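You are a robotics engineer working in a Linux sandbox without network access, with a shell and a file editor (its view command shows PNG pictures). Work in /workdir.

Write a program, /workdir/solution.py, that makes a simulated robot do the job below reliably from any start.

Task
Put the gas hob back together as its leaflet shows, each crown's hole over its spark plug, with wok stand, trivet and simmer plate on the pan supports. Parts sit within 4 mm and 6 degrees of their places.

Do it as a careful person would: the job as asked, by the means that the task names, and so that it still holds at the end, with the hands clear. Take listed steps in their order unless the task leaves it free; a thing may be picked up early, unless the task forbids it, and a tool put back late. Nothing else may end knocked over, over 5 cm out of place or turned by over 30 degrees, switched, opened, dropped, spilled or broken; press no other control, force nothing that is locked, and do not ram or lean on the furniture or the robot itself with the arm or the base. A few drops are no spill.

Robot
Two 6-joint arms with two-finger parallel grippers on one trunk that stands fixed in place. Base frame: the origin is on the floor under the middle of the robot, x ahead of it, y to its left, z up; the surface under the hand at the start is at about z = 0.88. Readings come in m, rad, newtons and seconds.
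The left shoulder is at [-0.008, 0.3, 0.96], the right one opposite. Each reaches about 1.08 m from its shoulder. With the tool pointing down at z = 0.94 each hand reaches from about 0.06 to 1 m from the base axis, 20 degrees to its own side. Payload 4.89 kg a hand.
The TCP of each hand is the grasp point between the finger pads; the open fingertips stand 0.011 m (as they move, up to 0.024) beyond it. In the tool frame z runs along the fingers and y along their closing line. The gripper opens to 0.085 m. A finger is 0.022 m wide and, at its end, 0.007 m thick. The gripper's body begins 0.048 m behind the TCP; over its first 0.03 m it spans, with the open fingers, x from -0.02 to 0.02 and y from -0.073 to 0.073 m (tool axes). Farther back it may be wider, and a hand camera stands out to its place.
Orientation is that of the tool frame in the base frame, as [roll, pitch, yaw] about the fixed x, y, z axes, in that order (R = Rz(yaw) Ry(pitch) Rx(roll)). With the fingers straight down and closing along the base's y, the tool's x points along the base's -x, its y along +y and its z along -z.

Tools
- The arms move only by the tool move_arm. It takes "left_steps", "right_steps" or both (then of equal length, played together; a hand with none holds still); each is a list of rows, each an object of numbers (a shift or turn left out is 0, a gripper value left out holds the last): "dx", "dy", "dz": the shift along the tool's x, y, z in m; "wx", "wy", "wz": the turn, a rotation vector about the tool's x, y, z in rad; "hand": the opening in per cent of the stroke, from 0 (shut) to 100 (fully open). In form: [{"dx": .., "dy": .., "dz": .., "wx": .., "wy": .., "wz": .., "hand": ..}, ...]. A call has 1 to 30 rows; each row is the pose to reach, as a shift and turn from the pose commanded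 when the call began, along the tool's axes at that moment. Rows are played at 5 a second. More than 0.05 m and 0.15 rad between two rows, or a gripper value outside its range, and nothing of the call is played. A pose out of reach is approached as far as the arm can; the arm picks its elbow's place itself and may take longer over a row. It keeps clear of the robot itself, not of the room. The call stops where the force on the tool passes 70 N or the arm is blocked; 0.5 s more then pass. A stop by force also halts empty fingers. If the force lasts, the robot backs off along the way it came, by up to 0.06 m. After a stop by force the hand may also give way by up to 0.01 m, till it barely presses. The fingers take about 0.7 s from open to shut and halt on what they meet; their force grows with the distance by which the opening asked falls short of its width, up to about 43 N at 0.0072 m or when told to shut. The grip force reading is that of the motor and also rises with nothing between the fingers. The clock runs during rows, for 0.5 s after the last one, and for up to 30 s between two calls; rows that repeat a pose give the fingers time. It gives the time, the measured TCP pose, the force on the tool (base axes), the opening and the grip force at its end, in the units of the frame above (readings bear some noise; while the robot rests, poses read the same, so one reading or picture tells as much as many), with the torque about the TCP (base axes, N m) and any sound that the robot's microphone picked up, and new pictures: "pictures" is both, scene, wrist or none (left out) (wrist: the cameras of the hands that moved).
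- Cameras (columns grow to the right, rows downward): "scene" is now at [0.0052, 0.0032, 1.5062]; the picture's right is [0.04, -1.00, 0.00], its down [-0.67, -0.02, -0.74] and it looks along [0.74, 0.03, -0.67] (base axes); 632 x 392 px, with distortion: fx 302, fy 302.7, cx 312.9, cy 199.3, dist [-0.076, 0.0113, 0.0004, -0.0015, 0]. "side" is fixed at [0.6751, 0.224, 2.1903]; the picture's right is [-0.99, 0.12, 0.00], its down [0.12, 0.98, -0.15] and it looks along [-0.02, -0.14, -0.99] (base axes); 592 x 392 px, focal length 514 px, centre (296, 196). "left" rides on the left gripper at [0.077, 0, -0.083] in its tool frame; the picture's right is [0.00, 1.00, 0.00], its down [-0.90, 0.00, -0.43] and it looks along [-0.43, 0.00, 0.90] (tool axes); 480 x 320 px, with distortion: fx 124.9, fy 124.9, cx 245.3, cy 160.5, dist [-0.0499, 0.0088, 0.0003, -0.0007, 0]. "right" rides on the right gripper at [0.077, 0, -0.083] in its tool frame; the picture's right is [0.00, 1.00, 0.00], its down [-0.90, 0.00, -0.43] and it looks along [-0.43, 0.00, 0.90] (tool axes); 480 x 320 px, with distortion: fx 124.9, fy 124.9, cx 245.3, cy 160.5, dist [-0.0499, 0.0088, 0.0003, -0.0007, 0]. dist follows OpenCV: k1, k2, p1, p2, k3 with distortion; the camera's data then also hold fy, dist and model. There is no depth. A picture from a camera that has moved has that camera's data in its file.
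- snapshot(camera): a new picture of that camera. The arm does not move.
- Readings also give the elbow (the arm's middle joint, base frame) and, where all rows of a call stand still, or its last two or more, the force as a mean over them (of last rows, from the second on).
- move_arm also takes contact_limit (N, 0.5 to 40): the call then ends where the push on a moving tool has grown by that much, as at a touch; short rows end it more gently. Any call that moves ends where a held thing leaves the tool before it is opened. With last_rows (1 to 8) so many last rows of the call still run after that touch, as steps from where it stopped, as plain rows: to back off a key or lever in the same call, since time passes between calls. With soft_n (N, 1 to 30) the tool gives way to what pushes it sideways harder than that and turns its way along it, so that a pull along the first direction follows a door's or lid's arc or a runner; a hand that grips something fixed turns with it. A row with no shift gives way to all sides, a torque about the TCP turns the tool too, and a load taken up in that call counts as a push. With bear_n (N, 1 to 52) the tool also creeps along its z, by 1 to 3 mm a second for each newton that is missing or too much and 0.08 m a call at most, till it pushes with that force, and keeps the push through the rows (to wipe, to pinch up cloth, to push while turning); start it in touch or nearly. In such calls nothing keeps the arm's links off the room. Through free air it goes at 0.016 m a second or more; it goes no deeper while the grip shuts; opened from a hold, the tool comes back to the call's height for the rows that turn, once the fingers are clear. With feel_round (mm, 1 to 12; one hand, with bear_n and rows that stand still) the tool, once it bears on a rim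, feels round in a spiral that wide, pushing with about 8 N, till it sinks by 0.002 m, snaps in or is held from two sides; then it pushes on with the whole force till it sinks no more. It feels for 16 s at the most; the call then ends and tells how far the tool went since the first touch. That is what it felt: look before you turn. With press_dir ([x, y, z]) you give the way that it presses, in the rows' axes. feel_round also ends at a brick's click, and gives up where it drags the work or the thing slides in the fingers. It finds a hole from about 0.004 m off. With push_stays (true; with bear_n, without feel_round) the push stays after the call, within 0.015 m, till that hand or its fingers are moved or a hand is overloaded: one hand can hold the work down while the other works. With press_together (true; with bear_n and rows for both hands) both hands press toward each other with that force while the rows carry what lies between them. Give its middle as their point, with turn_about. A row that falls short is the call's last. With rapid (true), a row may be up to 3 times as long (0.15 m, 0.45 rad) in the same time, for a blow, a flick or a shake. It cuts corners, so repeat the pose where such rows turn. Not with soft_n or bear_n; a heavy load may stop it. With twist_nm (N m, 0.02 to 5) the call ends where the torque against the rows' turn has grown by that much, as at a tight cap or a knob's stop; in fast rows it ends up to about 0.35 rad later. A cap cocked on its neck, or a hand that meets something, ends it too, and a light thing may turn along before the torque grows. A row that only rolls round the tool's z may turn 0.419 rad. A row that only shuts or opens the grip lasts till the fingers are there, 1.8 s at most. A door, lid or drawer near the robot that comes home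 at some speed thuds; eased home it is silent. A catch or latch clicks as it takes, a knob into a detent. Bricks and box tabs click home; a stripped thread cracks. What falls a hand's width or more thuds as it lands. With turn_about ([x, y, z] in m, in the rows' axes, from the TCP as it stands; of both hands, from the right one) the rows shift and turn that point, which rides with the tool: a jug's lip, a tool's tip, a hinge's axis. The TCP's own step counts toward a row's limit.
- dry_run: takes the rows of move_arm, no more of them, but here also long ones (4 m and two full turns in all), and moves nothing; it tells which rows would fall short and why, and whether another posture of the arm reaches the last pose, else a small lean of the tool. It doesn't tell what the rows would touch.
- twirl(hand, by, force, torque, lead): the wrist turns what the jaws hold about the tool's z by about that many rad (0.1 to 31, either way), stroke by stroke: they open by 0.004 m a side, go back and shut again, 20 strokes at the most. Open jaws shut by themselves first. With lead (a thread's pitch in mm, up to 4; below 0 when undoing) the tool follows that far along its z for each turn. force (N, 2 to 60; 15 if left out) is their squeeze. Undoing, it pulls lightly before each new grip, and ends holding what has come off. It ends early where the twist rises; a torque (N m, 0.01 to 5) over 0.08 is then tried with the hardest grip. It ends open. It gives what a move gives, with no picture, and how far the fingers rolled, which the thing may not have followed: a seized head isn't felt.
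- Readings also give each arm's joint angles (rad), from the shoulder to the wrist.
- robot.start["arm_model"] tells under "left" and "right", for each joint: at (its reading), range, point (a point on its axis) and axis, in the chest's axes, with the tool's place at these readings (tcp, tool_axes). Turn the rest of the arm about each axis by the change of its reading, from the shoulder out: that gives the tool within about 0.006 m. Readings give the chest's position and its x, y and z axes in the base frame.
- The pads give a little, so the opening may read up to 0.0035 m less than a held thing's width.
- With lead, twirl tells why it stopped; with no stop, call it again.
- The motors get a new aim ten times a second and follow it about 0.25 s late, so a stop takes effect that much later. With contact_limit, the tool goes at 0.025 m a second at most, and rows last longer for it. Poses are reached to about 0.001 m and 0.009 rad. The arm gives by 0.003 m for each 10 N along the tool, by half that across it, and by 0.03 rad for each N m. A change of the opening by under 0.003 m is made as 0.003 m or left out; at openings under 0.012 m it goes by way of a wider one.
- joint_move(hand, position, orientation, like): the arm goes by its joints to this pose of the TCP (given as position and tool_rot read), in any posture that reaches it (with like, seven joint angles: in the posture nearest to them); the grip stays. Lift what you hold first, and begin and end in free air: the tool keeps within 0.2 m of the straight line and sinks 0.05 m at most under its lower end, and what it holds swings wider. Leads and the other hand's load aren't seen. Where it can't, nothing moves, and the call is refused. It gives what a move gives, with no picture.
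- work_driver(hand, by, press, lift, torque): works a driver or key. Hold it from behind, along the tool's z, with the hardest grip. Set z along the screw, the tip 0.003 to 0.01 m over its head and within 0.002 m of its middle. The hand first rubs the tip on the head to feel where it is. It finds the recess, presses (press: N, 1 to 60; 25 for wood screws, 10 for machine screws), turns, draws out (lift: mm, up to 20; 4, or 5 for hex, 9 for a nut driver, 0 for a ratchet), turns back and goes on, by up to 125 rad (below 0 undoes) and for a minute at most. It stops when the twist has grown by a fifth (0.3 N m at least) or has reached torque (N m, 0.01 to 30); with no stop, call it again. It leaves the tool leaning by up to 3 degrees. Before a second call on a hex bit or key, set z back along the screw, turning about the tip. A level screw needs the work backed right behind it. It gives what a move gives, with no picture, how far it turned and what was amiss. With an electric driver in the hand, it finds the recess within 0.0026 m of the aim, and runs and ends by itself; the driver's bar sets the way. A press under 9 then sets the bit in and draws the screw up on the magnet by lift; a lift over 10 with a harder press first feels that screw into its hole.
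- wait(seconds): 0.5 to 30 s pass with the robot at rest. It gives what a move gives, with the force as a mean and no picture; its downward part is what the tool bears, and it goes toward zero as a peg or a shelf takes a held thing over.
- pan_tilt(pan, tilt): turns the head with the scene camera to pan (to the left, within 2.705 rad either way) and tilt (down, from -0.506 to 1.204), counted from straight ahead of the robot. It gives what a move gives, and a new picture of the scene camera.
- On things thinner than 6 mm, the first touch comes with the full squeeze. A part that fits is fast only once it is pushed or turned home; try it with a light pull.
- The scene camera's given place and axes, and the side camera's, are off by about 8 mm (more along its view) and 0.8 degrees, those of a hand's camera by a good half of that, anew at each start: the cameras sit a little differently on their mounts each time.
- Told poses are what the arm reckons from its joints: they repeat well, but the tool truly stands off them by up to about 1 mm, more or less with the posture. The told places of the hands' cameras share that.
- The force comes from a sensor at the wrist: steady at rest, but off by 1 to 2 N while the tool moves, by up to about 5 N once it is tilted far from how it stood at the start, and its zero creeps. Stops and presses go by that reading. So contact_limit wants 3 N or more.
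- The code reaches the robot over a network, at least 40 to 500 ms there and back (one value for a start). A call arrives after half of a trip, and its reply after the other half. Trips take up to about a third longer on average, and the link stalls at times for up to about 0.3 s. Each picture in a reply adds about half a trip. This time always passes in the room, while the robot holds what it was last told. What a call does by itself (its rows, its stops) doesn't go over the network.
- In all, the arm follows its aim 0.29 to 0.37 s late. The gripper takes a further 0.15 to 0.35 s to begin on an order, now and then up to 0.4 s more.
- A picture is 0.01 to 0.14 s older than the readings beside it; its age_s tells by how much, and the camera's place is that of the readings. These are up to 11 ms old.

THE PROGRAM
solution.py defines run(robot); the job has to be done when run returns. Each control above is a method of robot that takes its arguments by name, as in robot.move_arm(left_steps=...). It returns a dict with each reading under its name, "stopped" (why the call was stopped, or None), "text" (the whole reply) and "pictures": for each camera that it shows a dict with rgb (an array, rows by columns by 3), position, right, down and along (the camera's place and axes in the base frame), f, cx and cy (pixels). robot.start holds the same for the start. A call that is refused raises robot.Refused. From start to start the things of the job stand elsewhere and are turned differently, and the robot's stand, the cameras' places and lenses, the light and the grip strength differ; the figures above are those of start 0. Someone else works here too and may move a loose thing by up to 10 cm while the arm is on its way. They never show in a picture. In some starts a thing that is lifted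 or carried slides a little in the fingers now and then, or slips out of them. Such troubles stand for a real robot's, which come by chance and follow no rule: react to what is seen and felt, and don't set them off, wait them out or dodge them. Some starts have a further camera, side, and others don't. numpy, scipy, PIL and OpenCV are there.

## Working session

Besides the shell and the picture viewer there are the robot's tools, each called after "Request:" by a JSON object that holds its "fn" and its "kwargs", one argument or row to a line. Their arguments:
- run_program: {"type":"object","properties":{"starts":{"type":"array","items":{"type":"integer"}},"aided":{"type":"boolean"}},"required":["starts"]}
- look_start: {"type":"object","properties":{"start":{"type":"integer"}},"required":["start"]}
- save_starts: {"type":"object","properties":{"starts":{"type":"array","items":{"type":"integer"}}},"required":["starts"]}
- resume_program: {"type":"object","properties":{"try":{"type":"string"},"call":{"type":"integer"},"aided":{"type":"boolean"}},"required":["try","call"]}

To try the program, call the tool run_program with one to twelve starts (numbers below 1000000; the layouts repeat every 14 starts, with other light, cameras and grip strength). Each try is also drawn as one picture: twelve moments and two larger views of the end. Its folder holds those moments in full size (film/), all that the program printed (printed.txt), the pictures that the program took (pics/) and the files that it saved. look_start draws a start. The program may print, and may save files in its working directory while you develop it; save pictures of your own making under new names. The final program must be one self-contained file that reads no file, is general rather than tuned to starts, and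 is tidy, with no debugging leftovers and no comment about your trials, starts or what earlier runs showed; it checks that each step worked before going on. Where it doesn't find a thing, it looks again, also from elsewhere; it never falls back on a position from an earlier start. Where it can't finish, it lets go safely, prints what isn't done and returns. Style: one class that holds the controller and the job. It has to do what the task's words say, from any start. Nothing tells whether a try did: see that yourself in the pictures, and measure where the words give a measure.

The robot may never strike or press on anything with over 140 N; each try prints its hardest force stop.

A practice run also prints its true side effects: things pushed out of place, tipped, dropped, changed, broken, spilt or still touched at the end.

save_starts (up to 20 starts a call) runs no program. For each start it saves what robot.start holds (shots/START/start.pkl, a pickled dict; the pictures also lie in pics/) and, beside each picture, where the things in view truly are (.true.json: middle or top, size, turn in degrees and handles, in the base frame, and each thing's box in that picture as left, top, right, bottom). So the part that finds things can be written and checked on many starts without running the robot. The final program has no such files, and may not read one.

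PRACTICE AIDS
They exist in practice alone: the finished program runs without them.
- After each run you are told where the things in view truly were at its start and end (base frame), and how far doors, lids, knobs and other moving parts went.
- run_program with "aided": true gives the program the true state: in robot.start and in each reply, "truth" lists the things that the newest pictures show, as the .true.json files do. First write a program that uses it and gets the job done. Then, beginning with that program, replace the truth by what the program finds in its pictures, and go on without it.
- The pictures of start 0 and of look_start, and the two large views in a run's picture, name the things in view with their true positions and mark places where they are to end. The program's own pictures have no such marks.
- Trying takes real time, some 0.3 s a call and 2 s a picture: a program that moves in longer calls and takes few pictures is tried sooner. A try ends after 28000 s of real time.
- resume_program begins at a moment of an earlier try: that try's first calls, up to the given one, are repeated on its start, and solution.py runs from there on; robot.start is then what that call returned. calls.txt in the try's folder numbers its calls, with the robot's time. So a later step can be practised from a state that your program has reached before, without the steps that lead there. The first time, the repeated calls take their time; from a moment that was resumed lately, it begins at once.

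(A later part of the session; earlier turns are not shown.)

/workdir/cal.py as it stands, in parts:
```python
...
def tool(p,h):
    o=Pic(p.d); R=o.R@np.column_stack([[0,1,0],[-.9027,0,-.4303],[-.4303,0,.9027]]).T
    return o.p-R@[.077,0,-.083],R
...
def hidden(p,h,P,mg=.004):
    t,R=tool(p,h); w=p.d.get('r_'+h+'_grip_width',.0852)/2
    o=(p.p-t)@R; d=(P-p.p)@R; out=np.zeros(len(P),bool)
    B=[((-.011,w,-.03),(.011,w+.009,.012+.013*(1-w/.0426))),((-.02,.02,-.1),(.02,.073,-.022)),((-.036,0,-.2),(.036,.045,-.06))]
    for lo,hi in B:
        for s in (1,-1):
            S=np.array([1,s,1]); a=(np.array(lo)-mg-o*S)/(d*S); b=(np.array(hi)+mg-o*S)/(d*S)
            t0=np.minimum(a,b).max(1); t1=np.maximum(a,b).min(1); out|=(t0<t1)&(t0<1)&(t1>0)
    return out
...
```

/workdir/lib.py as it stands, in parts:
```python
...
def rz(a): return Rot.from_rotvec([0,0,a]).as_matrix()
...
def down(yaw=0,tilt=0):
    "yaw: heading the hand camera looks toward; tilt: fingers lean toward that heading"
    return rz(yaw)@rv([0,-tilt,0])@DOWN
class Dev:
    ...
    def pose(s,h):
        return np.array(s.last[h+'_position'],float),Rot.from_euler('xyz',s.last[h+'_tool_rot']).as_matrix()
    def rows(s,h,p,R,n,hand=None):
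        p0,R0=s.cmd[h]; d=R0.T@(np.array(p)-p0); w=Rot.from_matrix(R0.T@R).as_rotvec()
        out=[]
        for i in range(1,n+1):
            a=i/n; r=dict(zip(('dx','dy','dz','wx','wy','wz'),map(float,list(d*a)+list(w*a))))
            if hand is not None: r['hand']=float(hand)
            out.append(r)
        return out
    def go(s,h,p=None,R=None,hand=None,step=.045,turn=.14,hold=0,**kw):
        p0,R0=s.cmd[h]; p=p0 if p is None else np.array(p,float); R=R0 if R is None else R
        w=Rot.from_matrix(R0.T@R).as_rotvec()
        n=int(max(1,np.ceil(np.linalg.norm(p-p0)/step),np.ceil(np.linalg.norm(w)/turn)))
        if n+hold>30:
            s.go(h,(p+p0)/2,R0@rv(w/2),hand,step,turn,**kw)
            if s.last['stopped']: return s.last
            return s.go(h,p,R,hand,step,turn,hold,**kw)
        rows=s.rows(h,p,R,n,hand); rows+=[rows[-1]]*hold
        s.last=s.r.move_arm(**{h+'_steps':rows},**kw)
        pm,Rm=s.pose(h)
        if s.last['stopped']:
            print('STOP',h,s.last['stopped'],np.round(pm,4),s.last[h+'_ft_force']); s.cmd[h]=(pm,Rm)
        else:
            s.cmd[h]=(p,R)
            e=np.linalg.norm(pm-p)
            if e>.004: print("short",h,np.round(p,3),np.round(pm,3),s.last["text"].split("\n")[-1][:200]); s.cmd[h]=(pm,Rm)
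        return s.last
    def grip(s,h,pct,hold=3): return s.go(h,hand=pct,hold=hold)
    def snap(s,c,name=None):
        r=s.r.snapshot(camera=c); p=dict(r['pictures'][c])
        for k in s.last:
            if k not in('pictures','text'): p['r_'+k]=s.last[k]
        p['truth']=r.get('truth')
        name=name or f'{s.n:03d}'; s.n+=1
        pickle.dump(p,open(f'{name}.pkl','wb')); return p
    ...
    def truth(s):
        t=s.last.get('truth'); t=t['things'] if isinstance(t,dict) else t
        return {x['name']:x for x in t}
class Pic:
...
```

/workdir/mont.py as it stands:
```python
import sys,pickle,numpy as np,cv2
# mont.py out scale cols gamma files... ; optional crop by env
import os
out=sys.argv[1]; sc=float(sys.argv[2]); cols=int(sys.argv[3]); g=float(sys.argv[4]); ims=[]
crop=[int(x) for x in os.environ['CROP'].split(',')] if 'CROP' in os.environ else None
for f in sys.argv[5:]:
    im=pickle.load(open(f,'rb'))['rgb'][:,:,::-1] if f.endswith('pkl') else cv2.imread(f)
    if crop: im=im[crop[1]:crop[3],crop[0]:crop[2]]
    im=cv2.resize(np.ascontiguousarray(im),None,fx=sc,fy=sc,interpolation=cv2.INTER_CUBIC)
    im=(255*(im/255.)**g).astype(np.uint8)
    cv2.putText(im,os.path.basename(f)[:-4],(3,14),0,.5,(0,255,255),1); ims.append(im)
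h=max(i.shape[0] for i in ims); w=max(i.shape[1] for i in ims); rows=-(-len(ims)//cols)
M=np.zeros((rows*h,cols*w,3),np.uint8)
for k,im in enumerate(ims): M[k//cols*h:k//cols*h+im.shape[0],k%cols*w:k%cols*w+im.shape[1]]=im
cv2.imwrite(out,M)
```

View /workdir/v/a.png

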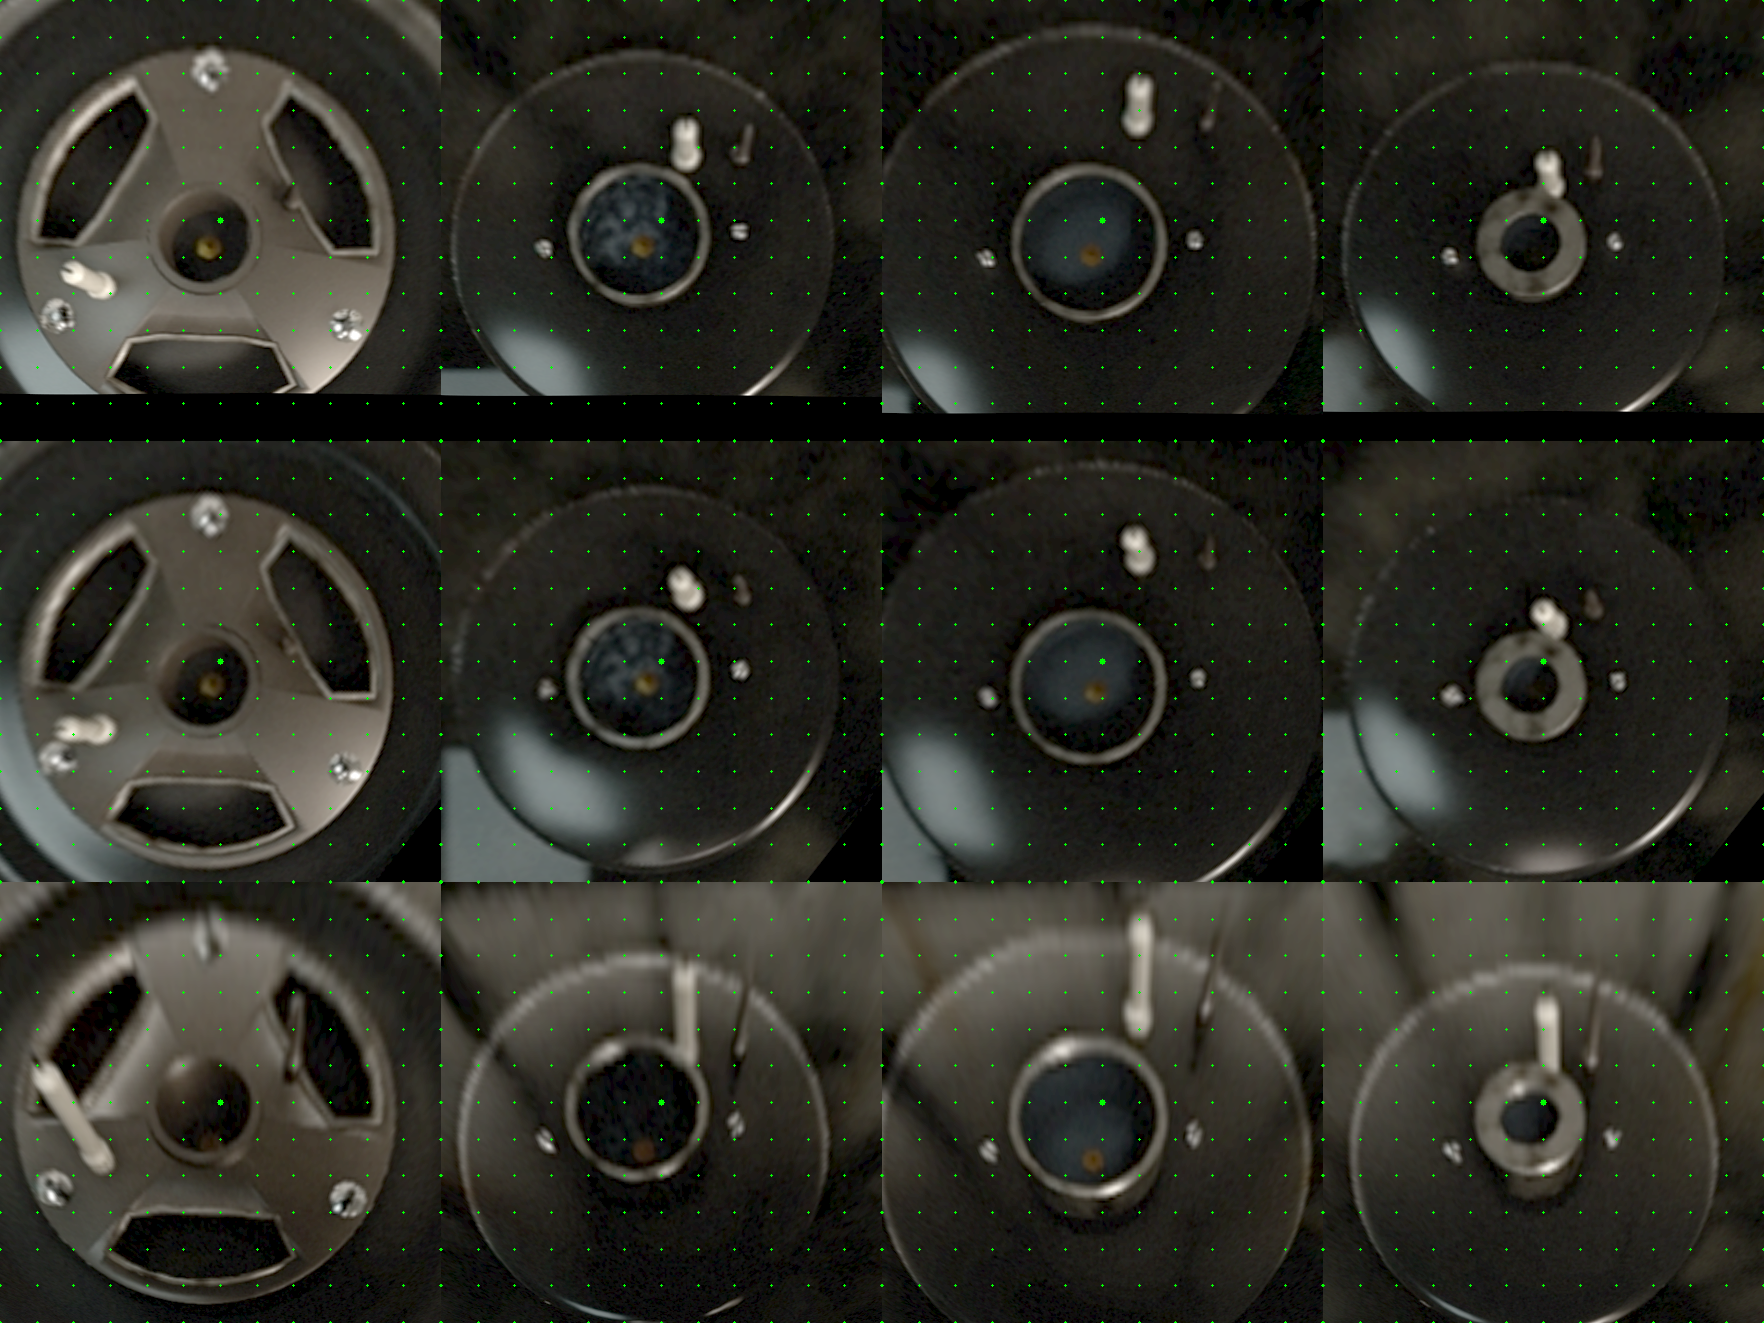

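```bash
cd /workdir
cat > solution.py <<'E'
import sys,os; sys.path.insert(0,'/workdir')
from lib import *
def ext(w): return .0105+np.sqrt(.0571**2-(w/2-.005)**2)-.043
def run(robot):
    d=Dev(robot); T=d.truth()
    def trial(h,name,off,yaw,wopen,w,ztip,show=True):
        o='left' if h=='right' else 'right'; sg=1 if h=='right' else -1
        d.go(o,[.42,sg*.3,1.25],down(-sg*1.57,1.45) )
        c=np.array(T[name]['centre']); R=down(yaw); P=c+rz(yaw)@np.r_[off,0]; P[2]=ztip+ext(w); n=name.replace(' ','_')
        d.go(h,np.r_[P[:2],1.1],R,hand=wopen/.00085)
        d.go(h,P+[0,0,.02],R); d.last=robot.wait(seconds=1); f0=np.array(d.last[h+'_ft_force']); t0=np.array(d.last[h+'_ft_torque'])
        d.go(h,P,R,contact_limit=8)
        d.grip(h,0,4); print(name,'z',d.last[h+'_position'][2],'w',d.last[h+'_grip_width'],d.last[h+'_finger_force'],d.last[h+'_ft_force'])
        d.snap(h,n+'_in')
        d.go(h,P+[0,0,.03],R,step=.01); d.last=robot.wait(seconds=1)
        t=d.truth().get(name)
        print('   lifted w',d.last[h+'_grip_width'],'F',np.array(d.last[h+'_ft_force'])-f0,'T',np.array(d.last[h+'_ft_torque'])-t0)
        t=[x for x in d.snap(h,n+'_up')['truth'] if x['name']==name]; print('   ',t[:1])
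        if show and t and t[0]['centre'][2]>.9:
            d.go(h,np.r_[P[:2],1.1],R); S=np.array([.42,0,1.2])-(c-P)*[1,1,0]
            d.go(h,S,R); r=T[name]['size'][0]/2
            d.go(o,[.42,sg*(r+.05),1.25]); d.snap(o,n+'_s0')
            d.go(o,[.42,sg*(r+.03),1.17]); d.snap(o,n+'_s1')
            d.go(o,[.42,sg*.3,1.25])
            d.go(h,np.r_[P[:2],1.1],R); d.go(h,P+[0,0,.02],R)
        d.go(h,P,R,contact_limit=5); d.grip(h,wopen/.00085); d.go(h,np.r_[P[:2],1.1],R)
    trial('right','small burner crown',(0,0),.8,.065,.047,.883)
    trial('right','small burner cap',(0,0),.6,.064,.054,.8802)
    trial('right','wok burner ring',(.0,-.05),1.57,.045,.03,.8802)
    trial('right','large burner cap',(-.038,0),0,.085,.084,.8802)
    trial('right','large burner crown',(0,-.041),0,.03,.008,.891)
    trial('right','brass trivet',(0,-.047),0,.025,.006,.884)
    trial('right','wok stand',(0,-.07),0.2,.03,.006,.89)
    trial('left','wok burner crown',(0,0),0,.055,.04,.896)
    trial('left','medium burner crown',(0,0),-.3,.08,.065,.883) if 0 else 0
E
```

```text
(no output)
```

Request:
{"fn": "run_program", "kwargs": {
  "starts": [0],
  "aided": true
}}

```text
start 0: the program ran to its end; ended at 254 s after 149 calls; force stops 0; side effects: none; picture: runs/006_start0/film.png
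truly, at the start (base frame, m): medium burner crown middle [0.909, 0.172, 0.889], turned 86.0 degrees; medium burner cap middle [0.809, -0.062, 0.882], turned -90.0 degrees; wok burner crown middle [0.665, 0.255, 0.891], turned -98.0 degrees; wok centre cap middle [0.613, 0.06, 0.882], turned -90.0 degrees; wok burner ring middle [0.615, -0.028, 0.883], turned -90.0 degrees; large burner crown middle [0.795, 0.094, 0.889], turned -153.0 degrees; large burner cap middle [0.738, -0.013, 0.882], turned -90.0 degrees; small burner crown middle [0.536, 0.148, 0.89], turned -10.0 degrees; small burner cap middle [0.839, -0.002, 0.882], turned -90.0 degrees; left pan support middle [1.031, -0.28, 1.077], turned -89.0 degrees; right pan support middle [1.031, -0.56, 1.078], turned -90.0 degrees; wok stand middle [0.4, 0.252, 0.901], turned -77.0 degrees; brass trivet middle [0.454, 0.015, 0.888], turned -93.0 degrees; simmer plate middle [0.364, 0.103, 0.89], turned 133.0 degrees
truly, at the end (base frame, m): medium burner crown middle [0.909, 0.172, 0.889], turned 86.0 degrees; medium burner cap middle [0.832, -0.065, 0.882], turned -98.0 degrees; wok burner crown middle [0.665, 0.257, 0.891], turned -98.0 degrees; wok centre cap middle [0.613, 0.06, 0.882], turned -90.0 degrees; wok burner ring middle [0.624, -0.027, 0.883], turned -89.0 degrees; large burner crown middle [0.796, 0.1, 0.889], turned -153.0 degrees; large burner cap middle [0.762, -0.014, 0.882], turned -81.0 degrees; small burner crown middle [0.537, 0.147, 0.89], turned -10.0 degrees; small burner cap middle [0.852, -0.075, 0.887], turned -150.0 degrees; left pan support middle [1.031, -0.28, 1.077], turned -89.0 degrees; right pan support middle [1.031, -0.56, 1.078], turned -90.0 degrees; wok stand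 middle [0.4, 0.251, 0.901], turned -76.0 degrees; brass trivet middle [0.454, 0.011, 0.888], turned -94.0 degrees; simmer plate middle [0.364, 0.103, 0.89], turned 133.0 degrees; soap bar middle [0.659, 0.143, 0.893], turned -36.0 degrees; scouring sponge middle [0.774, 0.276, 0.89]
truly, parts that move: medium burner knob turns from 0 (shut) to 270 (open) degrees: 0 at the start, 0 to 0 on the way, 0 at the end; wok burner knob turns from 0 (shut) to 270 (open) degrees: 0 at the start, 0 to 0 on the way, 0 at the end
 was asked; the commanded pose now lies on the row's line, as far along as the tool got [ 0.6653 -0.0285  0.9097] [-0.1, 0.6, 0.8]
STOP right stopped in row 1 (right hand): the held thing left the tool; the commanded pose is now the measured one [ 0.7003 -0.0075  0.904 ] [0.5, -1.0, 1.5]
large burner cap z 0.904 w 0.0 26.4 [0.5, -1.0, 1.5]
   lifted w 0.0 F [ 0.8  0.3 -0.3] T [-0.06  0.09 -0.01]
    [{'name': 'large burner cap', 'centre': [0.762, -0.014, 0.882], 'size': [0.099, 0.099, 0.005], 'yaw': -81.0, 'tilt': 0, 'foot_top_z': [0.88, 0.885]}]
STOP right stopped in row 1 (right hand): the force on the tool changed by as much as was asked; the commanded pose now lies on the row's line, as far along as the tool got [ 0.7002 -0.013   0.904 ] [-0.4, -0.1, 0.8]
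short right [0.795 0.053 1.1  ] [0.762 0.031 1.098] head pan, tilt: [0.035, 0.735]
short right [0.795 0.053 0.916] [0.796 0.052 0.92 ] head pan, tilt: [0.035, 0.735]
large burner crown z 0.9196 w 0.0 34.7 [-0.8, -1.0, 7.8]
   lifted w 0.0 F [-0.1  0.8  0.5] T [-0.13 -0.03  0.01]
    [{'name': 'large burner crown', 'centre': [0.795, 0.082, 0.889], 'size': [0.089, 0.089, 0.018], 'yaw': -153.0, 'tilt': 0, 'foot_top_z': [0.88, 0.898]}]
STOP right stopped in row 1 (right hand): the force on the tool changed by as much as was asked; the commanded pose now lies on the row's line, as far along as the tool got [0.7945 0.0524 0.9188] [-0.1, 0.1, 1.5]
short right [0.795 0.053 1.1  ] [0.794 0.053 1.014] head pan, tilt: [0.035, 0.735]
brass trivet z 0.9097 w 0.0087 42.7 [-0.7, 0.6, 3.0]
   lifted w 0.0087 F [-0.1 -0.4 -2.3] T [-0.05 -0.01 -0.02]
    [{'name': 'brass trivet', 'centre': [0.454, 0.011, 0.916], 'size': [0.101, 0.101, 0.016], 'yaw': -94.0, 'tilt': 1, 'foot_top_z': [0.906, 0.926]}]
wok stand z 0.9139 w 0.0096 43.2 [0.1, 0.1, 0.3]
   lifted w 0.0096 F [ 0.   0.1 -5.6] T [-0.4  -0.06 -0.02]
    [{'name': 'wok stand', 'centre': [0.4, 0.25, 0.929], 'size': [0.153, 0.153, 0.042], 'yaw': -76.0, 'tilt': 1, 'foot_top_z': [0.906, 0.952]}]
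wok burner crown z 0.9207 w 0.0405 42.1 [0.5, 0.2, 2.3]
   lifted w 0.0405 F [ 0.  -0.2 -2.5] T [ 0.03 -0.01 -0.02]
    [{'name': 'wok burner crown', 'centre': [0.665, 0.256, 0.92], 'size': [0.124, 0.124, 0.022], 'yaw': -98.0, 'tilt': 0, 'foot_top_z': [0.909, 0.931]}]
STOP left stopped in row 1 (left hand): the force on the tool changed by as much as was asked; the commanded pose now lies on the row's line, as far along as the tool got [0.6654 0.2565 0.9206] [-0.2, -0.3, -1.7]
```

```bash
cd /workdir; R=runs/006_start0; grep -v '^$' $R/printed.txt | sed 's/the force on the tool changed by as much as was asked; the commanded pose now lies on the row.s line, as far along as the tool got/touch/' | head -16 | cut -c1-220; ls $R/*_s?.pkl | xargs -n1 basename | tr '\n' ' '; CROP=130,10,370,250 python3 mont.py v/a.png 1.8 4 0.7 $R/*_s?.pkl
```

```text
small burner crown z 0.9045 w 0.0471 42.7 [0.5, 0.6, 0.2]
   lifted w 0.0471 F [-0.6 -0.8 -0.8] T [ 0.12 -0.08  0.  ]
    [{'name': 'small burner crown', 'centre': [0.537, 0.147, 0.92], 'size': [0.047, 0.047, 0.02], 'yaw': -10.0, 'tilt': 1, 'foot_top_z': [0.909, 0.93]}]
short right [ 0.839 -0.002  1.1  ] [0.762 0.034 1.099] head pan, tilt: [0.035, 0.735]
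small burner cap z 0.9006 w 0.0537 42.1 [-0.5, 0.2, -0.8]
   lifted w 0.0537 F [ 0.4  0.6 -1.5] T [-0.08  0.07 -0.01]
    [{'name': 'small burner cap', 'centre': [0.839, -0.003, 0.912], 'size': [0.054, 0.054, 0.005], 'yaw': -90.0, 'tilt': 0, 'foot_top_z': [0.909, 0.914]}]
short right [ 0.839 -0.002  1.1  ] [ 0.837 -0.002  0.985] head pan, tilt: [0.035, 0.735]
STOP right stopped in row 9 (right hand): the held thing left the tool; the commanded pose is now the measured one [ 0.7724 -0.0021  1.1156] [-0.7, 0.4, -0.4]
STOP right stopped in row 1 (right hand): touch [ 0.8386 -0.0024  0.904 ] [-0.2, 0.5, 1.3]
short right [ 0.839 -0.002  1.1  ] [ 0.837 -0.003  0.992] head pan, tilt: [0.035, 0.735]
short right [ 0.665 -0.028  0.904] [ 0.664 -0.028  0.91 ] head pan, tilt: [0.035, 0.735]
wok burner ring z 0.9096 w 0.0 33.2 [-3.1, 0.4, 11.3]
STOP right stopped in row 3 (right hand): the held thing left the tool; the commanded pose is now the measured one [ 0.6654 -0.0284  0.9269] [-0.2, 0.8, 0.5]
   lifted w 0.0 F [-0.5 -0.1 -0.1] T [ 0.01 -0.06 -0.01]
    [{'name': 'wok burner ring', 'centre': [0.626, -0.028, 0.883], 'size': [0.13, 0.13, 0.006], 'yaw': -90.0, 'tilt': 0, 'foot_top_z': [0.88, 0.886]}]
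brass_trivet_s0.pkl brass_trivet_s1.pkl small_burner_cap_s0.pkl small_burner_cap_s1.pkl small_burner_crown_s0.pkl small_burner_crown_s1.pkl wok_burner_crown_s0.pkl wok_burner_crown_s1.pkl wok_stand_s0.pkl wok_stand_s1.pkl 
```

View /workdir/v/a.png

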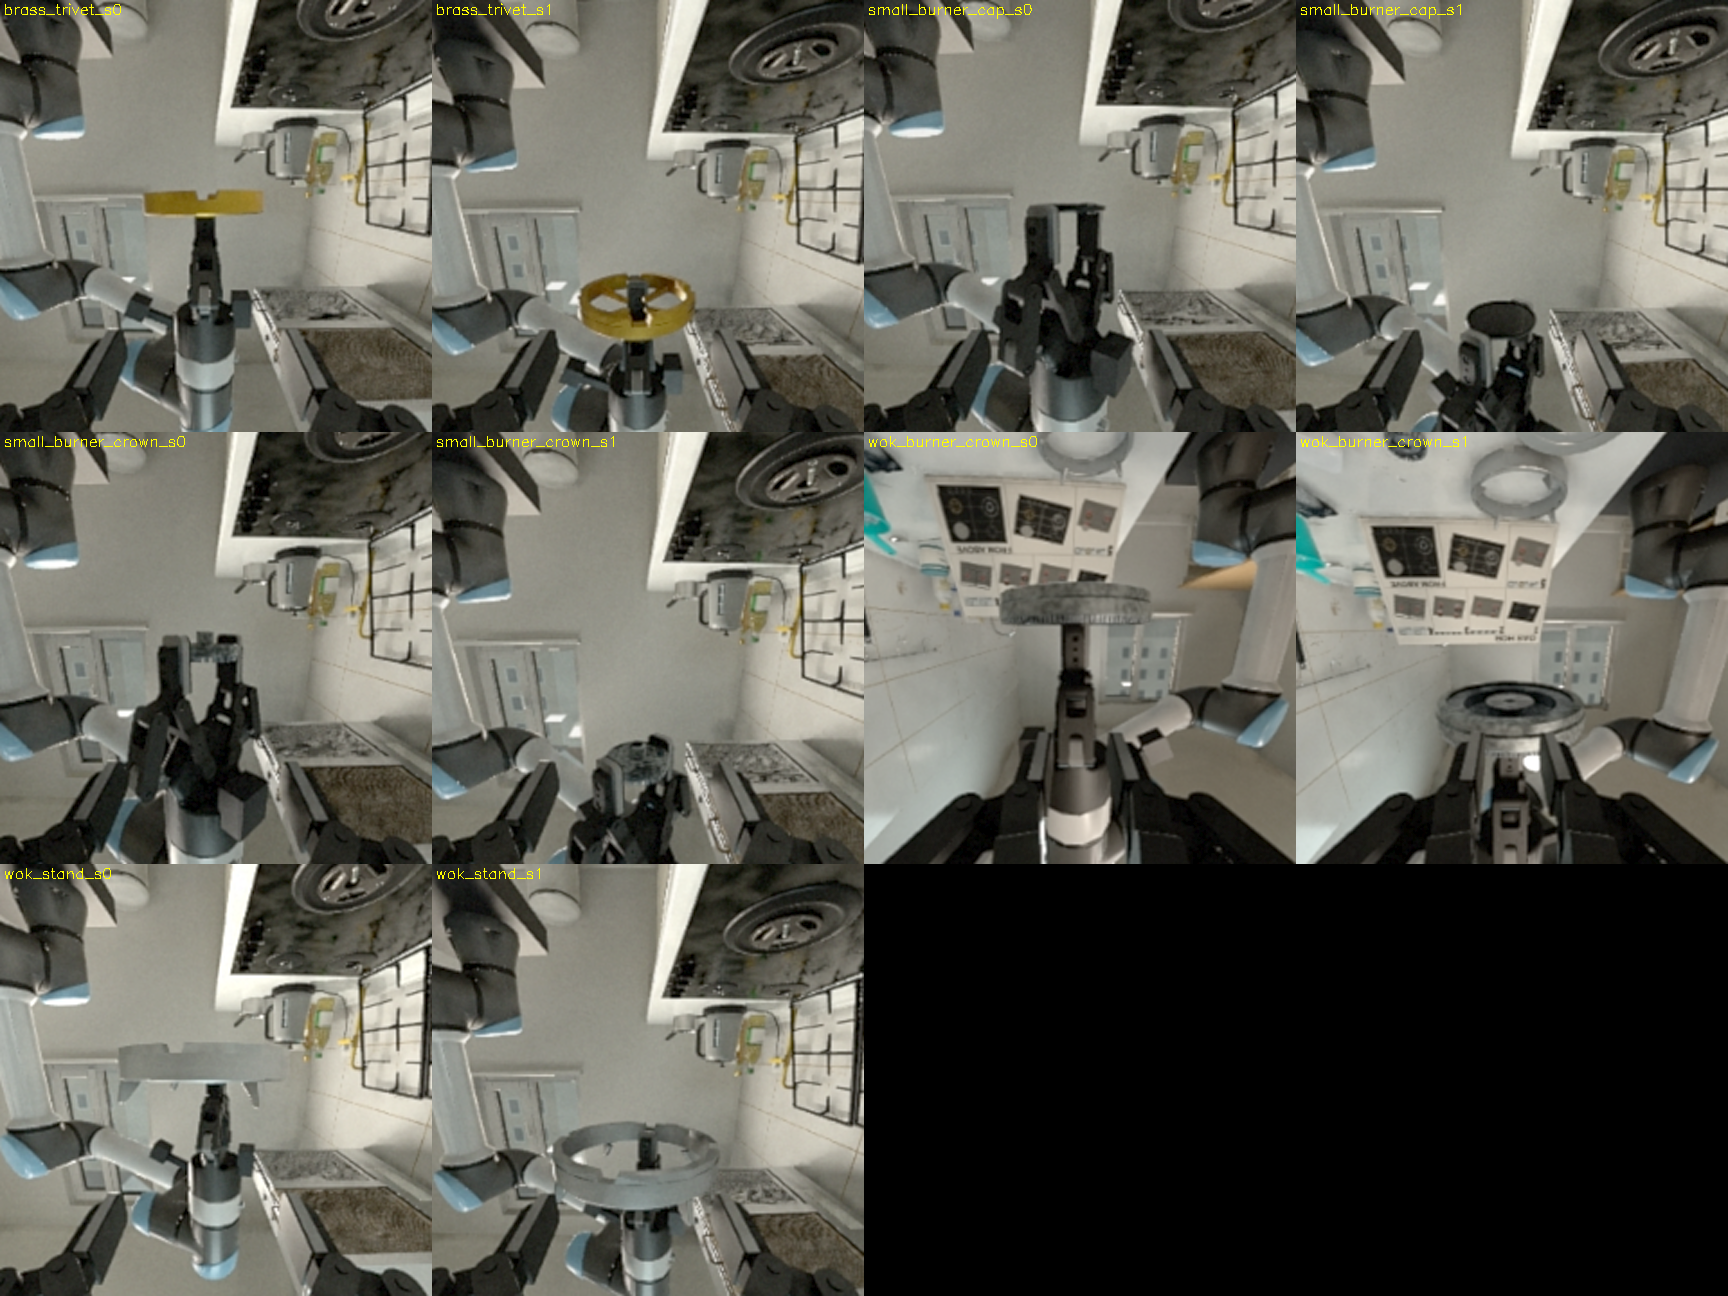

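```bash
cd /workdir; R=runs/006_start0; CROP=150,90,340,260 python3 mont.py v/a.png 2.3 4 0.7 $R/*_in.pkl; python3 -c "
from cal import *
import glob
for f in sorted(glob.glob('$R/*_in.pkl')):
    p=Pic(f); h='left' if 'wok_burner_crown' in f else 'right'; t,R=tool(p,h); print(f[-25:],t,p.d['r_'+h+'_position'],p.d['r_'+h+'_tool_rot'],Rot.from_matrix(R).as_euler('xyz'))
"
```

```text
tart0/brass_trivet_in.pkl [ 0.453  -0.0348  0.9108] [0.4538, -0.0338, 0.9097] [-3.14, 0.01, -3.135] [-3.1404  0.01   -3.1353]
0/large_burner_cap_in.pkl [ 0.6993 -0.0081  0.905 ] [0.7003, -0.0075, 0.904] [3.123, 0.002, 3.14] [3.1238 0.003  3.1394]
large_burner_crown_in.pkl [0.795  0.0519 0.9203] [0.7959, 0.0525, 0.9196] [-3.138, 0.008, -3.136] [-3.139   0.0077 -3.1374]
0/small_burner_cap_in.pkl [ 0.8378 -0.0028  0.9016] [0.8386, -0.002, 0.9006] [3.14, -0.004, -2.543] [ 3.1394 -0.004  -2.5432]
small_burner_crown_in.pkl [0.5353 0.1473 0.9054] [0.5358, 0.1481, 0.9045] [-3.14, 0.0, -2.342] [-3.1404  0.0009 -2.3431]
0/wok_burner_crown_in.pkl [0.6655 0.2552 0.9203] [0.665, 0.2554, 0.9207] [-3.141, 0.002, -3.141] [3.1412 0.0014 3.1411]
t0/wok_burner_ring_in.pkl [ 0.6635 -0.028   0.9107] [0.6642, -0.0275, 0.9096] [-3.14, 0.002, -1.569] [-3.1398  0.0032 -1.5698]
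6_start0/wok_stand_in.pkl [0.4124 0.1806 0.9147] [0.4129, 0.1812, 0.9139] [-3.141, 0.002, -2.939] [ 3.1409  0.0023 -2.9395]
```

View /workdir/v/a.png

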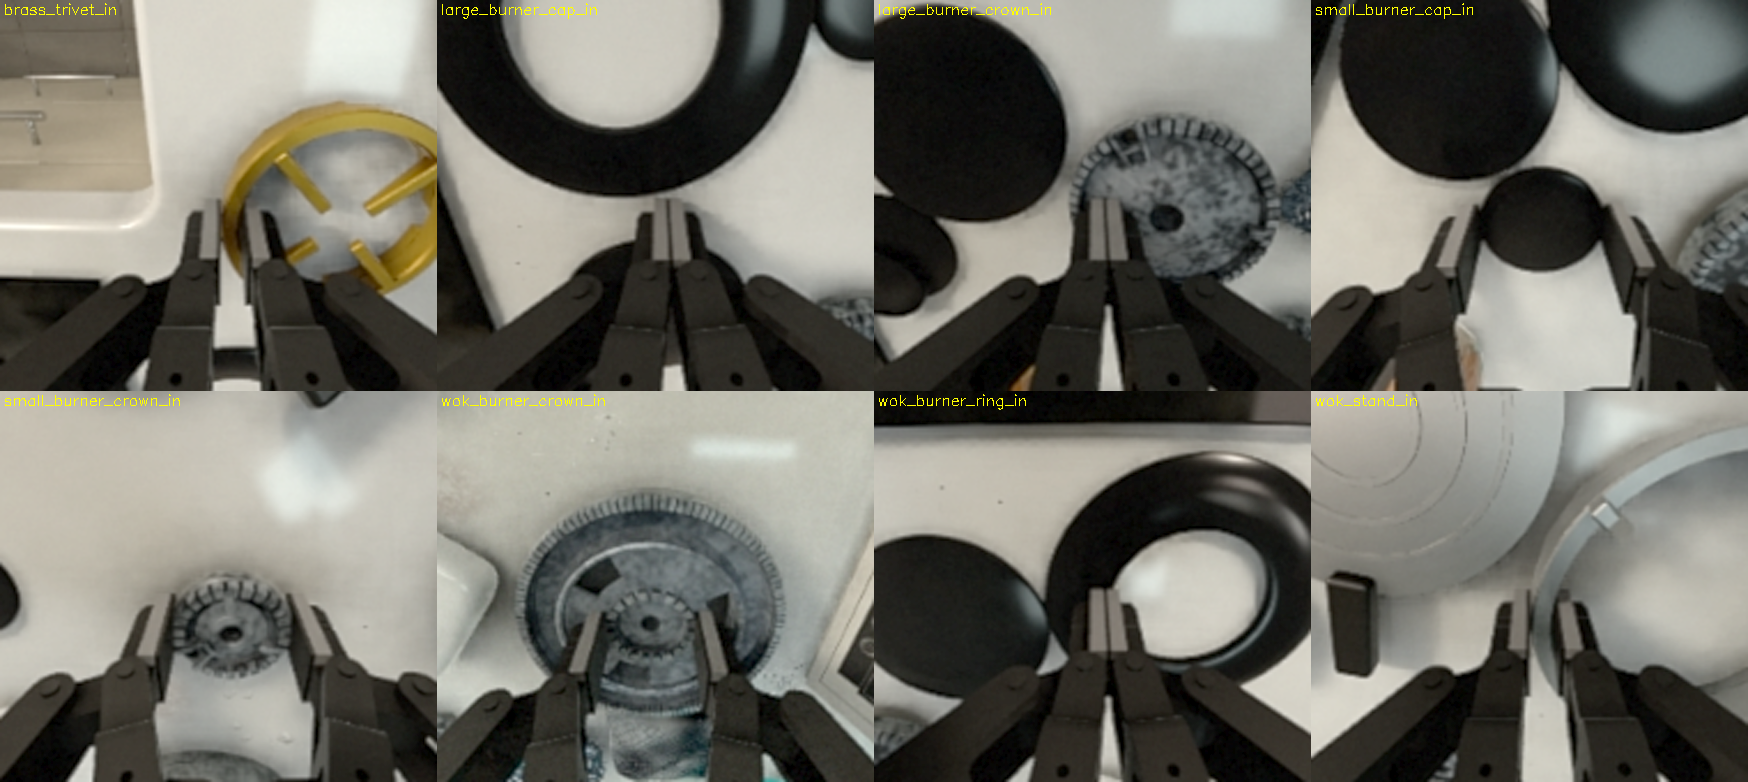

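```bash
cd /workdir
python3 - <<'E'
s=open('lib.py').read()
s=s.replace("""        p0,R0=s.cmd[h]; p=p0 if p is None else np.array(p,float); R=R0 if R is None else R
""","""        p0,R0=s.cmd[h]
        if p is not None or R is not None:
            p=p0 if p is None else np.array(p,float); R=R0 if R is None else R
            p0,R0=s.cmd[h]=s.pose(h)
        else: p,R=p0,R0
""").replace("print('STOP',h,s.last['stopped'],","print('STOP',h,s.last['stopped'][:75],")
s+='''
def ext(w): return .0105+np.sqrt(.0571**2-(w/2-.005)**2)-.043
def tr(d,h,name,tag):
    t=[x for x in d.snap(h,tag)['truth'] if x['name']==name]
    L=d.last; print(tag,'tcp',L[h+'_position'],'w',L[h+'_grip_width'],L[h+'_finger_force'],'F',L[h+'_ft_force'],[(x['centre'],x['yaw'],x['tilt']) for x in t[:1]])
    return t[0] if t else None
'''
open('lib.py','w').write(s)
E
cat > solution.py <<'E'
import sys,os; sys.path.insert(0,'/workdir')
from lib import *
def run(robot):
    d=Dev(robot); T=d.truth(); h='right'; B=np.array([-.0007,.0013,0])
    d.go('left',[.3,.35,1.3],down(0))
    def wall(name,off,yaw,wopen,w,ztip,dest=None):
        c=np.array(T[name]['centre'])+B; R=down(yaw); P=c+rz(yaw)@np.r_[off,0]; P[2]=ztip+ext(w); n=name.replace(' ','_')
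        d.go(h,np.r_[P[:2],.96],R,hand=wopen/.00085); d.go(h,P+[0,0,.015],R); print(d.last[h+'_grip_width'])
        d.go(h,P,R,contact_limit=8); d.go(h,P,R,contact_limit=8)
        d.grip(h,0,4); tr(d,h,name,n+'_in')
        d.go(h,P+[0,0,.03],R,step=.01); d.last=robot.wait(seconds=1); tr(d,h,name,n+'_up')
        if dest: d.go(h,np.r_[P[:2]+dest,P[2]+.03],R); P[:2]+=dest
        d.go(h,P,R,contact_limit=5); d.grip(h,wopen/.00085); d.go(h,np.r_[P[:2],.96],R); tr(d,h,name,n+'_dn')
    wall('large burner crown',(0,-.041),0.3,.026,.008,.892)
    wall('wok burner ring',(.0,-.05),1.57,.045,.03,.8802,(-.02,0))
    name='large burner cap'; c=np.array(T[name]['centre'])+B
    for k in range(3):
        R=down(1.57); P=c+[0,-.043,0]; P[2]=.8806+ext(.085)+[0,.0,.001][k]
        d.go(h,np.r_[P[:2],.93],R,hand=100); d.go(h,P+[0,0,.01],R); d.go(h,P,R,contact_limit=8)
        P[1]+=.009; d.go(h,P,R,step=.002); tr(d,h,name,f'cap{k}_a')
        d.grip(h,[94,90,94][k],4); t=tr(d,h,name,f'cap{k}_b')
        d.go(h,P+[0,0,.01],R,step=.002); t=tr(d,h,name,f'cap{k}_c')
        d.go(h,P+[0,0,.03],R,step=.005); t=tr(d,h,name,f'cap{k}_d')
        d.go(h,P+[0,0,.002],R,step=.005); d.grip(h,100); d.go(h,P+[0,0,.04],R); t=tr(d,h,name,f'cap{k}_e'); c=np.array(t['centre'])+B
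E
```

```text
(no output)
```

Request:
{"fn": "run_program", "kwargs": {
  "starts": [0],
  "aided": true
}}

```text
start 0: the program ran to its end; ended at 101 s after 73 calls; force stops 0; side effects: none; picture: runs/007_start0/film.png
truly, at the start (base frame, m): medium burner crown middle [0.909, 0.172, 0.889], turned 86.0 degrees; medium burner cap middle [0.809, -0.062, 0.882], turned -90.0 degrees; wok burner crown middle [0.665, 0.255, 0.891], turned -98.0 degrees; wok centre cap middle [0.613, 0.06, 0.882], turned -90.0 degrees; wok burner ring middle [0.615, -0.028, 0.883], turned -90.0 degrees; large burner crown middle [0.795, 0.094, 0.889], turned -153.0 degrees; large burner cap middle [0.738, -0.013, 0.882], turned -90.0 degrees; small burner crown middle [0.536, 0.148, 0.89], turned -10.0 degrees; small burner cap middle [0.839, -0.002, 0.882], turned -90.0 degrees; left pan support middle [1.031, -0.28, 1.077], turned -89.0 degrees; right pan support middle [1.031, -0.56, 1.078], turned -90.0 degrees; wok stand middle [0.4, 0.252, 0.901], turned -77.0 degrees; brass trivet middle [0.454, 0.015, 0.888], turned -93.0 degrees; simmer plate middle [0.364, 0.103, 0.89], turned 133.0 degrees
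truly, at the end (base frame, m): medium burner crown middle [0.909, 0.172, 0.889], turned 86.0 degrees; medium burner cap middle [0.811, -0.057, 0.882], turned -97.0 degrees; wok burner crown middle [0.665, 0.255, 0.891], turned -98.0 degrees; wok centre cap middle [0.611, 0.065, 0.882], turned -90.0 degrees; wok burner ring middle [0.643, -0.017, 0.883], turned -83.0 degrees; large burner crown middle [0.793, 0.099, 0.889], turned -153.0 degrees; large burner cap middle [0.754, 0.008, 0.882], turned -86.0 degrees; small burner crown middle [0.536, 0.148, 0.89], turned -10.0 degrees; small burner cap middle [0.839, 0.002, 0.882], turned -91.0 degrees; left pan support middle [1.031, -0.28, 1.077], turned -89.0 degrees; right pan support middle [1.031, -0.56, 1.078], turned -90.0 degrees; wok stand middle [0.4, 0.252, 0.901], turned -77.0 degrees; brass trivet middle [0.454, 0.015, 0.888], turned -93.0 degrees; simmer plate middle [0.364, 0.103, 0.89], turned 133.0 degrees; soap bar middle [0.659, 0.143, 0.893], turned -36.0 degrees; glass jar middle [0.954, -0.011, 0.944], turned -90.0 degrees
wok_burner_ring_dn tcp [0.6442, -0.0263, 0.9595] w 0.0447 0.1 F [0.3, 0.3, -0.7] [([0.642, -0.028, 0.883], -87.0, 0)]
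STOP right stopped in row 1 (right hand): the force on the tool changed by as much as  [ 0.7371 -0.0551  0.8968] [0.8, 0.7, 1.4]
short right [ 0.737 -0.046  0.891] [ 0.738 -0.047  0.896] head pan, tilt: [0.035, 0.735]
cap0_a tcp [0.7376, -0.0468, 0.8956] w 0.0861 3.6 F [-1.8, -4.0, 9.5] [([0.756, -0.006, 0.882], -89.0, 0)]
cap0_b tcp [0.7369, -0.0464, 0.8972] w 0.0819 7.2 F [-3.0, -3.1, 13.8] [([0.756, -0.006, 0.882], -89.0, 0)]
cap0_c tcp [0.7376, -0.0461, 0.8979] w 0.0813 3.5 F [-1.3, -2.7, 7.5] [([0.756, -0.006, 0.882], -89.0, 0)]
cap0_d tcp [0.7371, -0.0446, 0.918] w 0.0804 0.0 F [0.0, 0.0, -0.4] [([0.756, -0.006, 0.882], -89.0, 0)]
short right [ 0.737 -0.046  0.893] [ 0.737 -0.046  0.898] head pan, tilt: [0.035, 0.735]
cap0_e tcp [0.7373, -0.0461, 0.9274] w 0.0852 0.1 F [-0.1, -0.1, -1.3] [([0.756, -0.006, 0.882], -89.0, 0)]
cap1_a tcp [0.7558, -0.0392, 0.8926] w 0.0864 3.3 F [0.8, -4.0, 8.7] [([0.754, 0.001, 0.882], -87.0, 0)]
cap1_b tcp [0.7564, -0.0388, 0.8947] w 0.0783 6.0 F [4.2, -0.5, 12.4] [([0.754, 0.006, 0.882], -86.0, 0)]
short right [ 0.755 -0.039  0.901] [ 0.754 -0.038  0.896] head pan, tilt: [0.035, 0.735]
cap1_c tcp [0.7537, -0.0385, 0.8962] w 0.0771 1.2 F [0.6, 0.4, 3.9] [([0.753, 0.007, 0.882], -86.0, 0)]
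cap1_d tcp [0.7554, -0.0382, 0.9189] w 0.0765 0.0 F [-0.5, 0.4, -0.2] [([0.753, 0.007, 0.882], -86.0, 0)]
short right [ 0.755 -0.039  0.893] [ 0.756 -0.038  0.897] head pan, tilt: [0.035, 0.735]
short right [ 0.755 -0.039  0.931] [ 0.755 -0.039  0.926] head pan, tilt: [0.035, 0.735]
cap1_e tcp [0.755, -0.0386, 0.926] w 0.0852 0.1 F [0.3, -0.4, 0.3] [([0.753, 0.007, 0.882], -86.0, 0)]
STOP right stopped in row 1 (right hand): the force on the tool changed by as much as  [ 0.7528 -0.0346  0.8963] [-0.2, 0.4, 1.4]
cap2_a tcp [0.7519, -0.0259, 0.8955] w 0.0861 1.8 F [-0.8, -3.2, 8.4] [([0.754, 0.008, 0.882], -86.0, 0)]
short right [ 0.752 -0.026  0.892] [ 0.752 -0.026  0.897] head pan, tilt: [0.035, 0.735]
cap2_b tcp [0.7515, -0.0258, 0.8971] w 0.0816 5.0 F [-2.6, -1.5, 10.5] [([0.754, 0.008, 0.882], -86.0, 0)]
cap2_c tcp [0.7525, -0.0258, 0.8983] w 0.0807 1.2 F [-0.4, -2.2, 4.0] [([0.754, 0.008, 0.882], -86.0, 0)]
cap2_d tcp [0.7524, -0.0259, 0.9208] w 0.0804 0.1 F [-0.1, -0.1, 0.2] [([0.754, 0.008, 0.882], -86.0, 0)]
cap2_e tcp [0.7514, -0.0258, 0.9291] w 0.0852 0.0 F [0.1, -0.3, 0.2] [([0.754, 0.008, 0.882], -86.0, 0)]
```

```bash
cd /workdir; head -c 2500 runs/007_start0/printed.txt
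```

```text
0.0261
STOP right stopped in row 1 (right hand): the force on the tool changed by as much as  [0.8065 0.0565 0.9204] [-0.6, 0.1, 3.7]
large_burner_crown_in tcp [0.8066, 0.0565, 0.9194] w 0.0 30.6 F [0.1, 1.0, 7.7] [([0.798, 0.083, 0.892], -153.0, 12)]
short right [0.806 0.056 0.947] [0.807 0.056 0.942] head pan, tilt: [0.035, 0.735]
large_burner_crown_up tcp [0.8068, 0.0556, 0.9421] w 0.0 31.0 F [-0.3, 0.2, -0.4] [([0.798, 0.085, 0.889], -153.0, 0)]
STOP right stopped in row 1 (right hand): the force on the tool changed by as much as  [0.8061 0.0566 0.9189] [0.2, 0.4, 1.3]
large_burner_crown_dn tcp [0.8061, 0.0566, 0.959] w 0.0261 0.0 F [0.8, -0.1, -0.3] [([0.793, 0.099, 0.889], -153.0, 0)]
0.0447
short right [ 0.664 -0.027  0.904] [ 0.665 -0.026  0.909] head pan, tilt: [0.035, 0.735]
wok_burner_ring_in tcp [0.6647, -0.0265, 0.9094] w 0.0 32.2 F [-3.2, 0.6, 17.7] [([0.626, -0.027, 0.883], -90.0, 0)]
STOP right stopped in row 3 (right hand): the held thing left the tool; the commanded  [ 0.6643 -0.0272  0.9259] [-0.1, 0.3, -0.6]
wok_burner_ring_up tcp [0.6643, -0.0272, 0.9258] w 0.0 34.9 F [0.1, 0.4, -0.4] [([0.626, -0.027, 0.883], -90.0, 0)]
wok_burner_ring_dn tcp [0.6442, -0.0263, 0.9595] w 0.0447 0.1 F [0.3, 0.3, -0.7] [([0.642, -0.028, 0.883], -87.0, 0)]
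STOP right stopped in row 1 (right hand): the force on the tool changed by as much as  [ 0.7371 -0.0551  0.8968] [0.8, 0.7, 1.4]
short right [ 0.737 -0.046  0.891] [ 0.738 -0.047  0.896] head pan, tilt: [0.035, 0.735]
cap0_a tcp [0.7376, -0.0468, 0.8956] w 0.0861 3.6 F [-1.8, -4.0, 9.5] [([0.756, -0.006, 0.882], -89.0, 0)]
cap0_b tcp [0.7369, -0.0464, 0.8972] w 0.0819 7.2 F [-3.0, -3.1, 13.8] [([0.756, -0.006, 0.882], -89.0, 0)]
cap0_c tcp [0.7376, -0.0461, 0.8979] w 0.0813 3.5 F [-1.3, -2.7, 7.5] [([0.756, -0.006, 0.882], -89.0, 0)]
cap0_d tcp [0.7371, -0.0446, 0.918] w 0.0804 0.0 F [0.0, 0.0, -0.4] [([0.756, -0.006, 0.882], -89.0, 0)]
short right [ 0.737 -0.046  0.893] [ 0.737 -0.046  0.898] head pan, tilt: [0.035, 0.735]
cap0_e tcp [0.7373, -0.0461, 0.9274] w 0.0852 0.1 F [-0.1, -0.1, -1.3] [([0.756, -0.006, 0.882], -89.0, 0)]
cap1_a tcp [0.7558, -0.0392, 0.8926] w 0.0864 3.3 F [0.8, -4.0, 8.7] [([0.754, 0.001, 0.882], -87.0, 0)]
cap1_b tcp [0.7564, -0.0388, 0.8947] w 0.0783 6.0 F [4.2, -0.5, 12.4] [([0.754, 0.006, 0.882], -86.0, 0)]
short right [ 0.755 -0.039  0.901] [ 0.754 -0.038  0.896] head pan, tilt: [0.035, 0.735]
cap1_c tcp [0.7537, -0.0385, 0.8962] w 0.0771 1.2 F [0.6, 0.4, 3.9] [([0.753, 0.
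```

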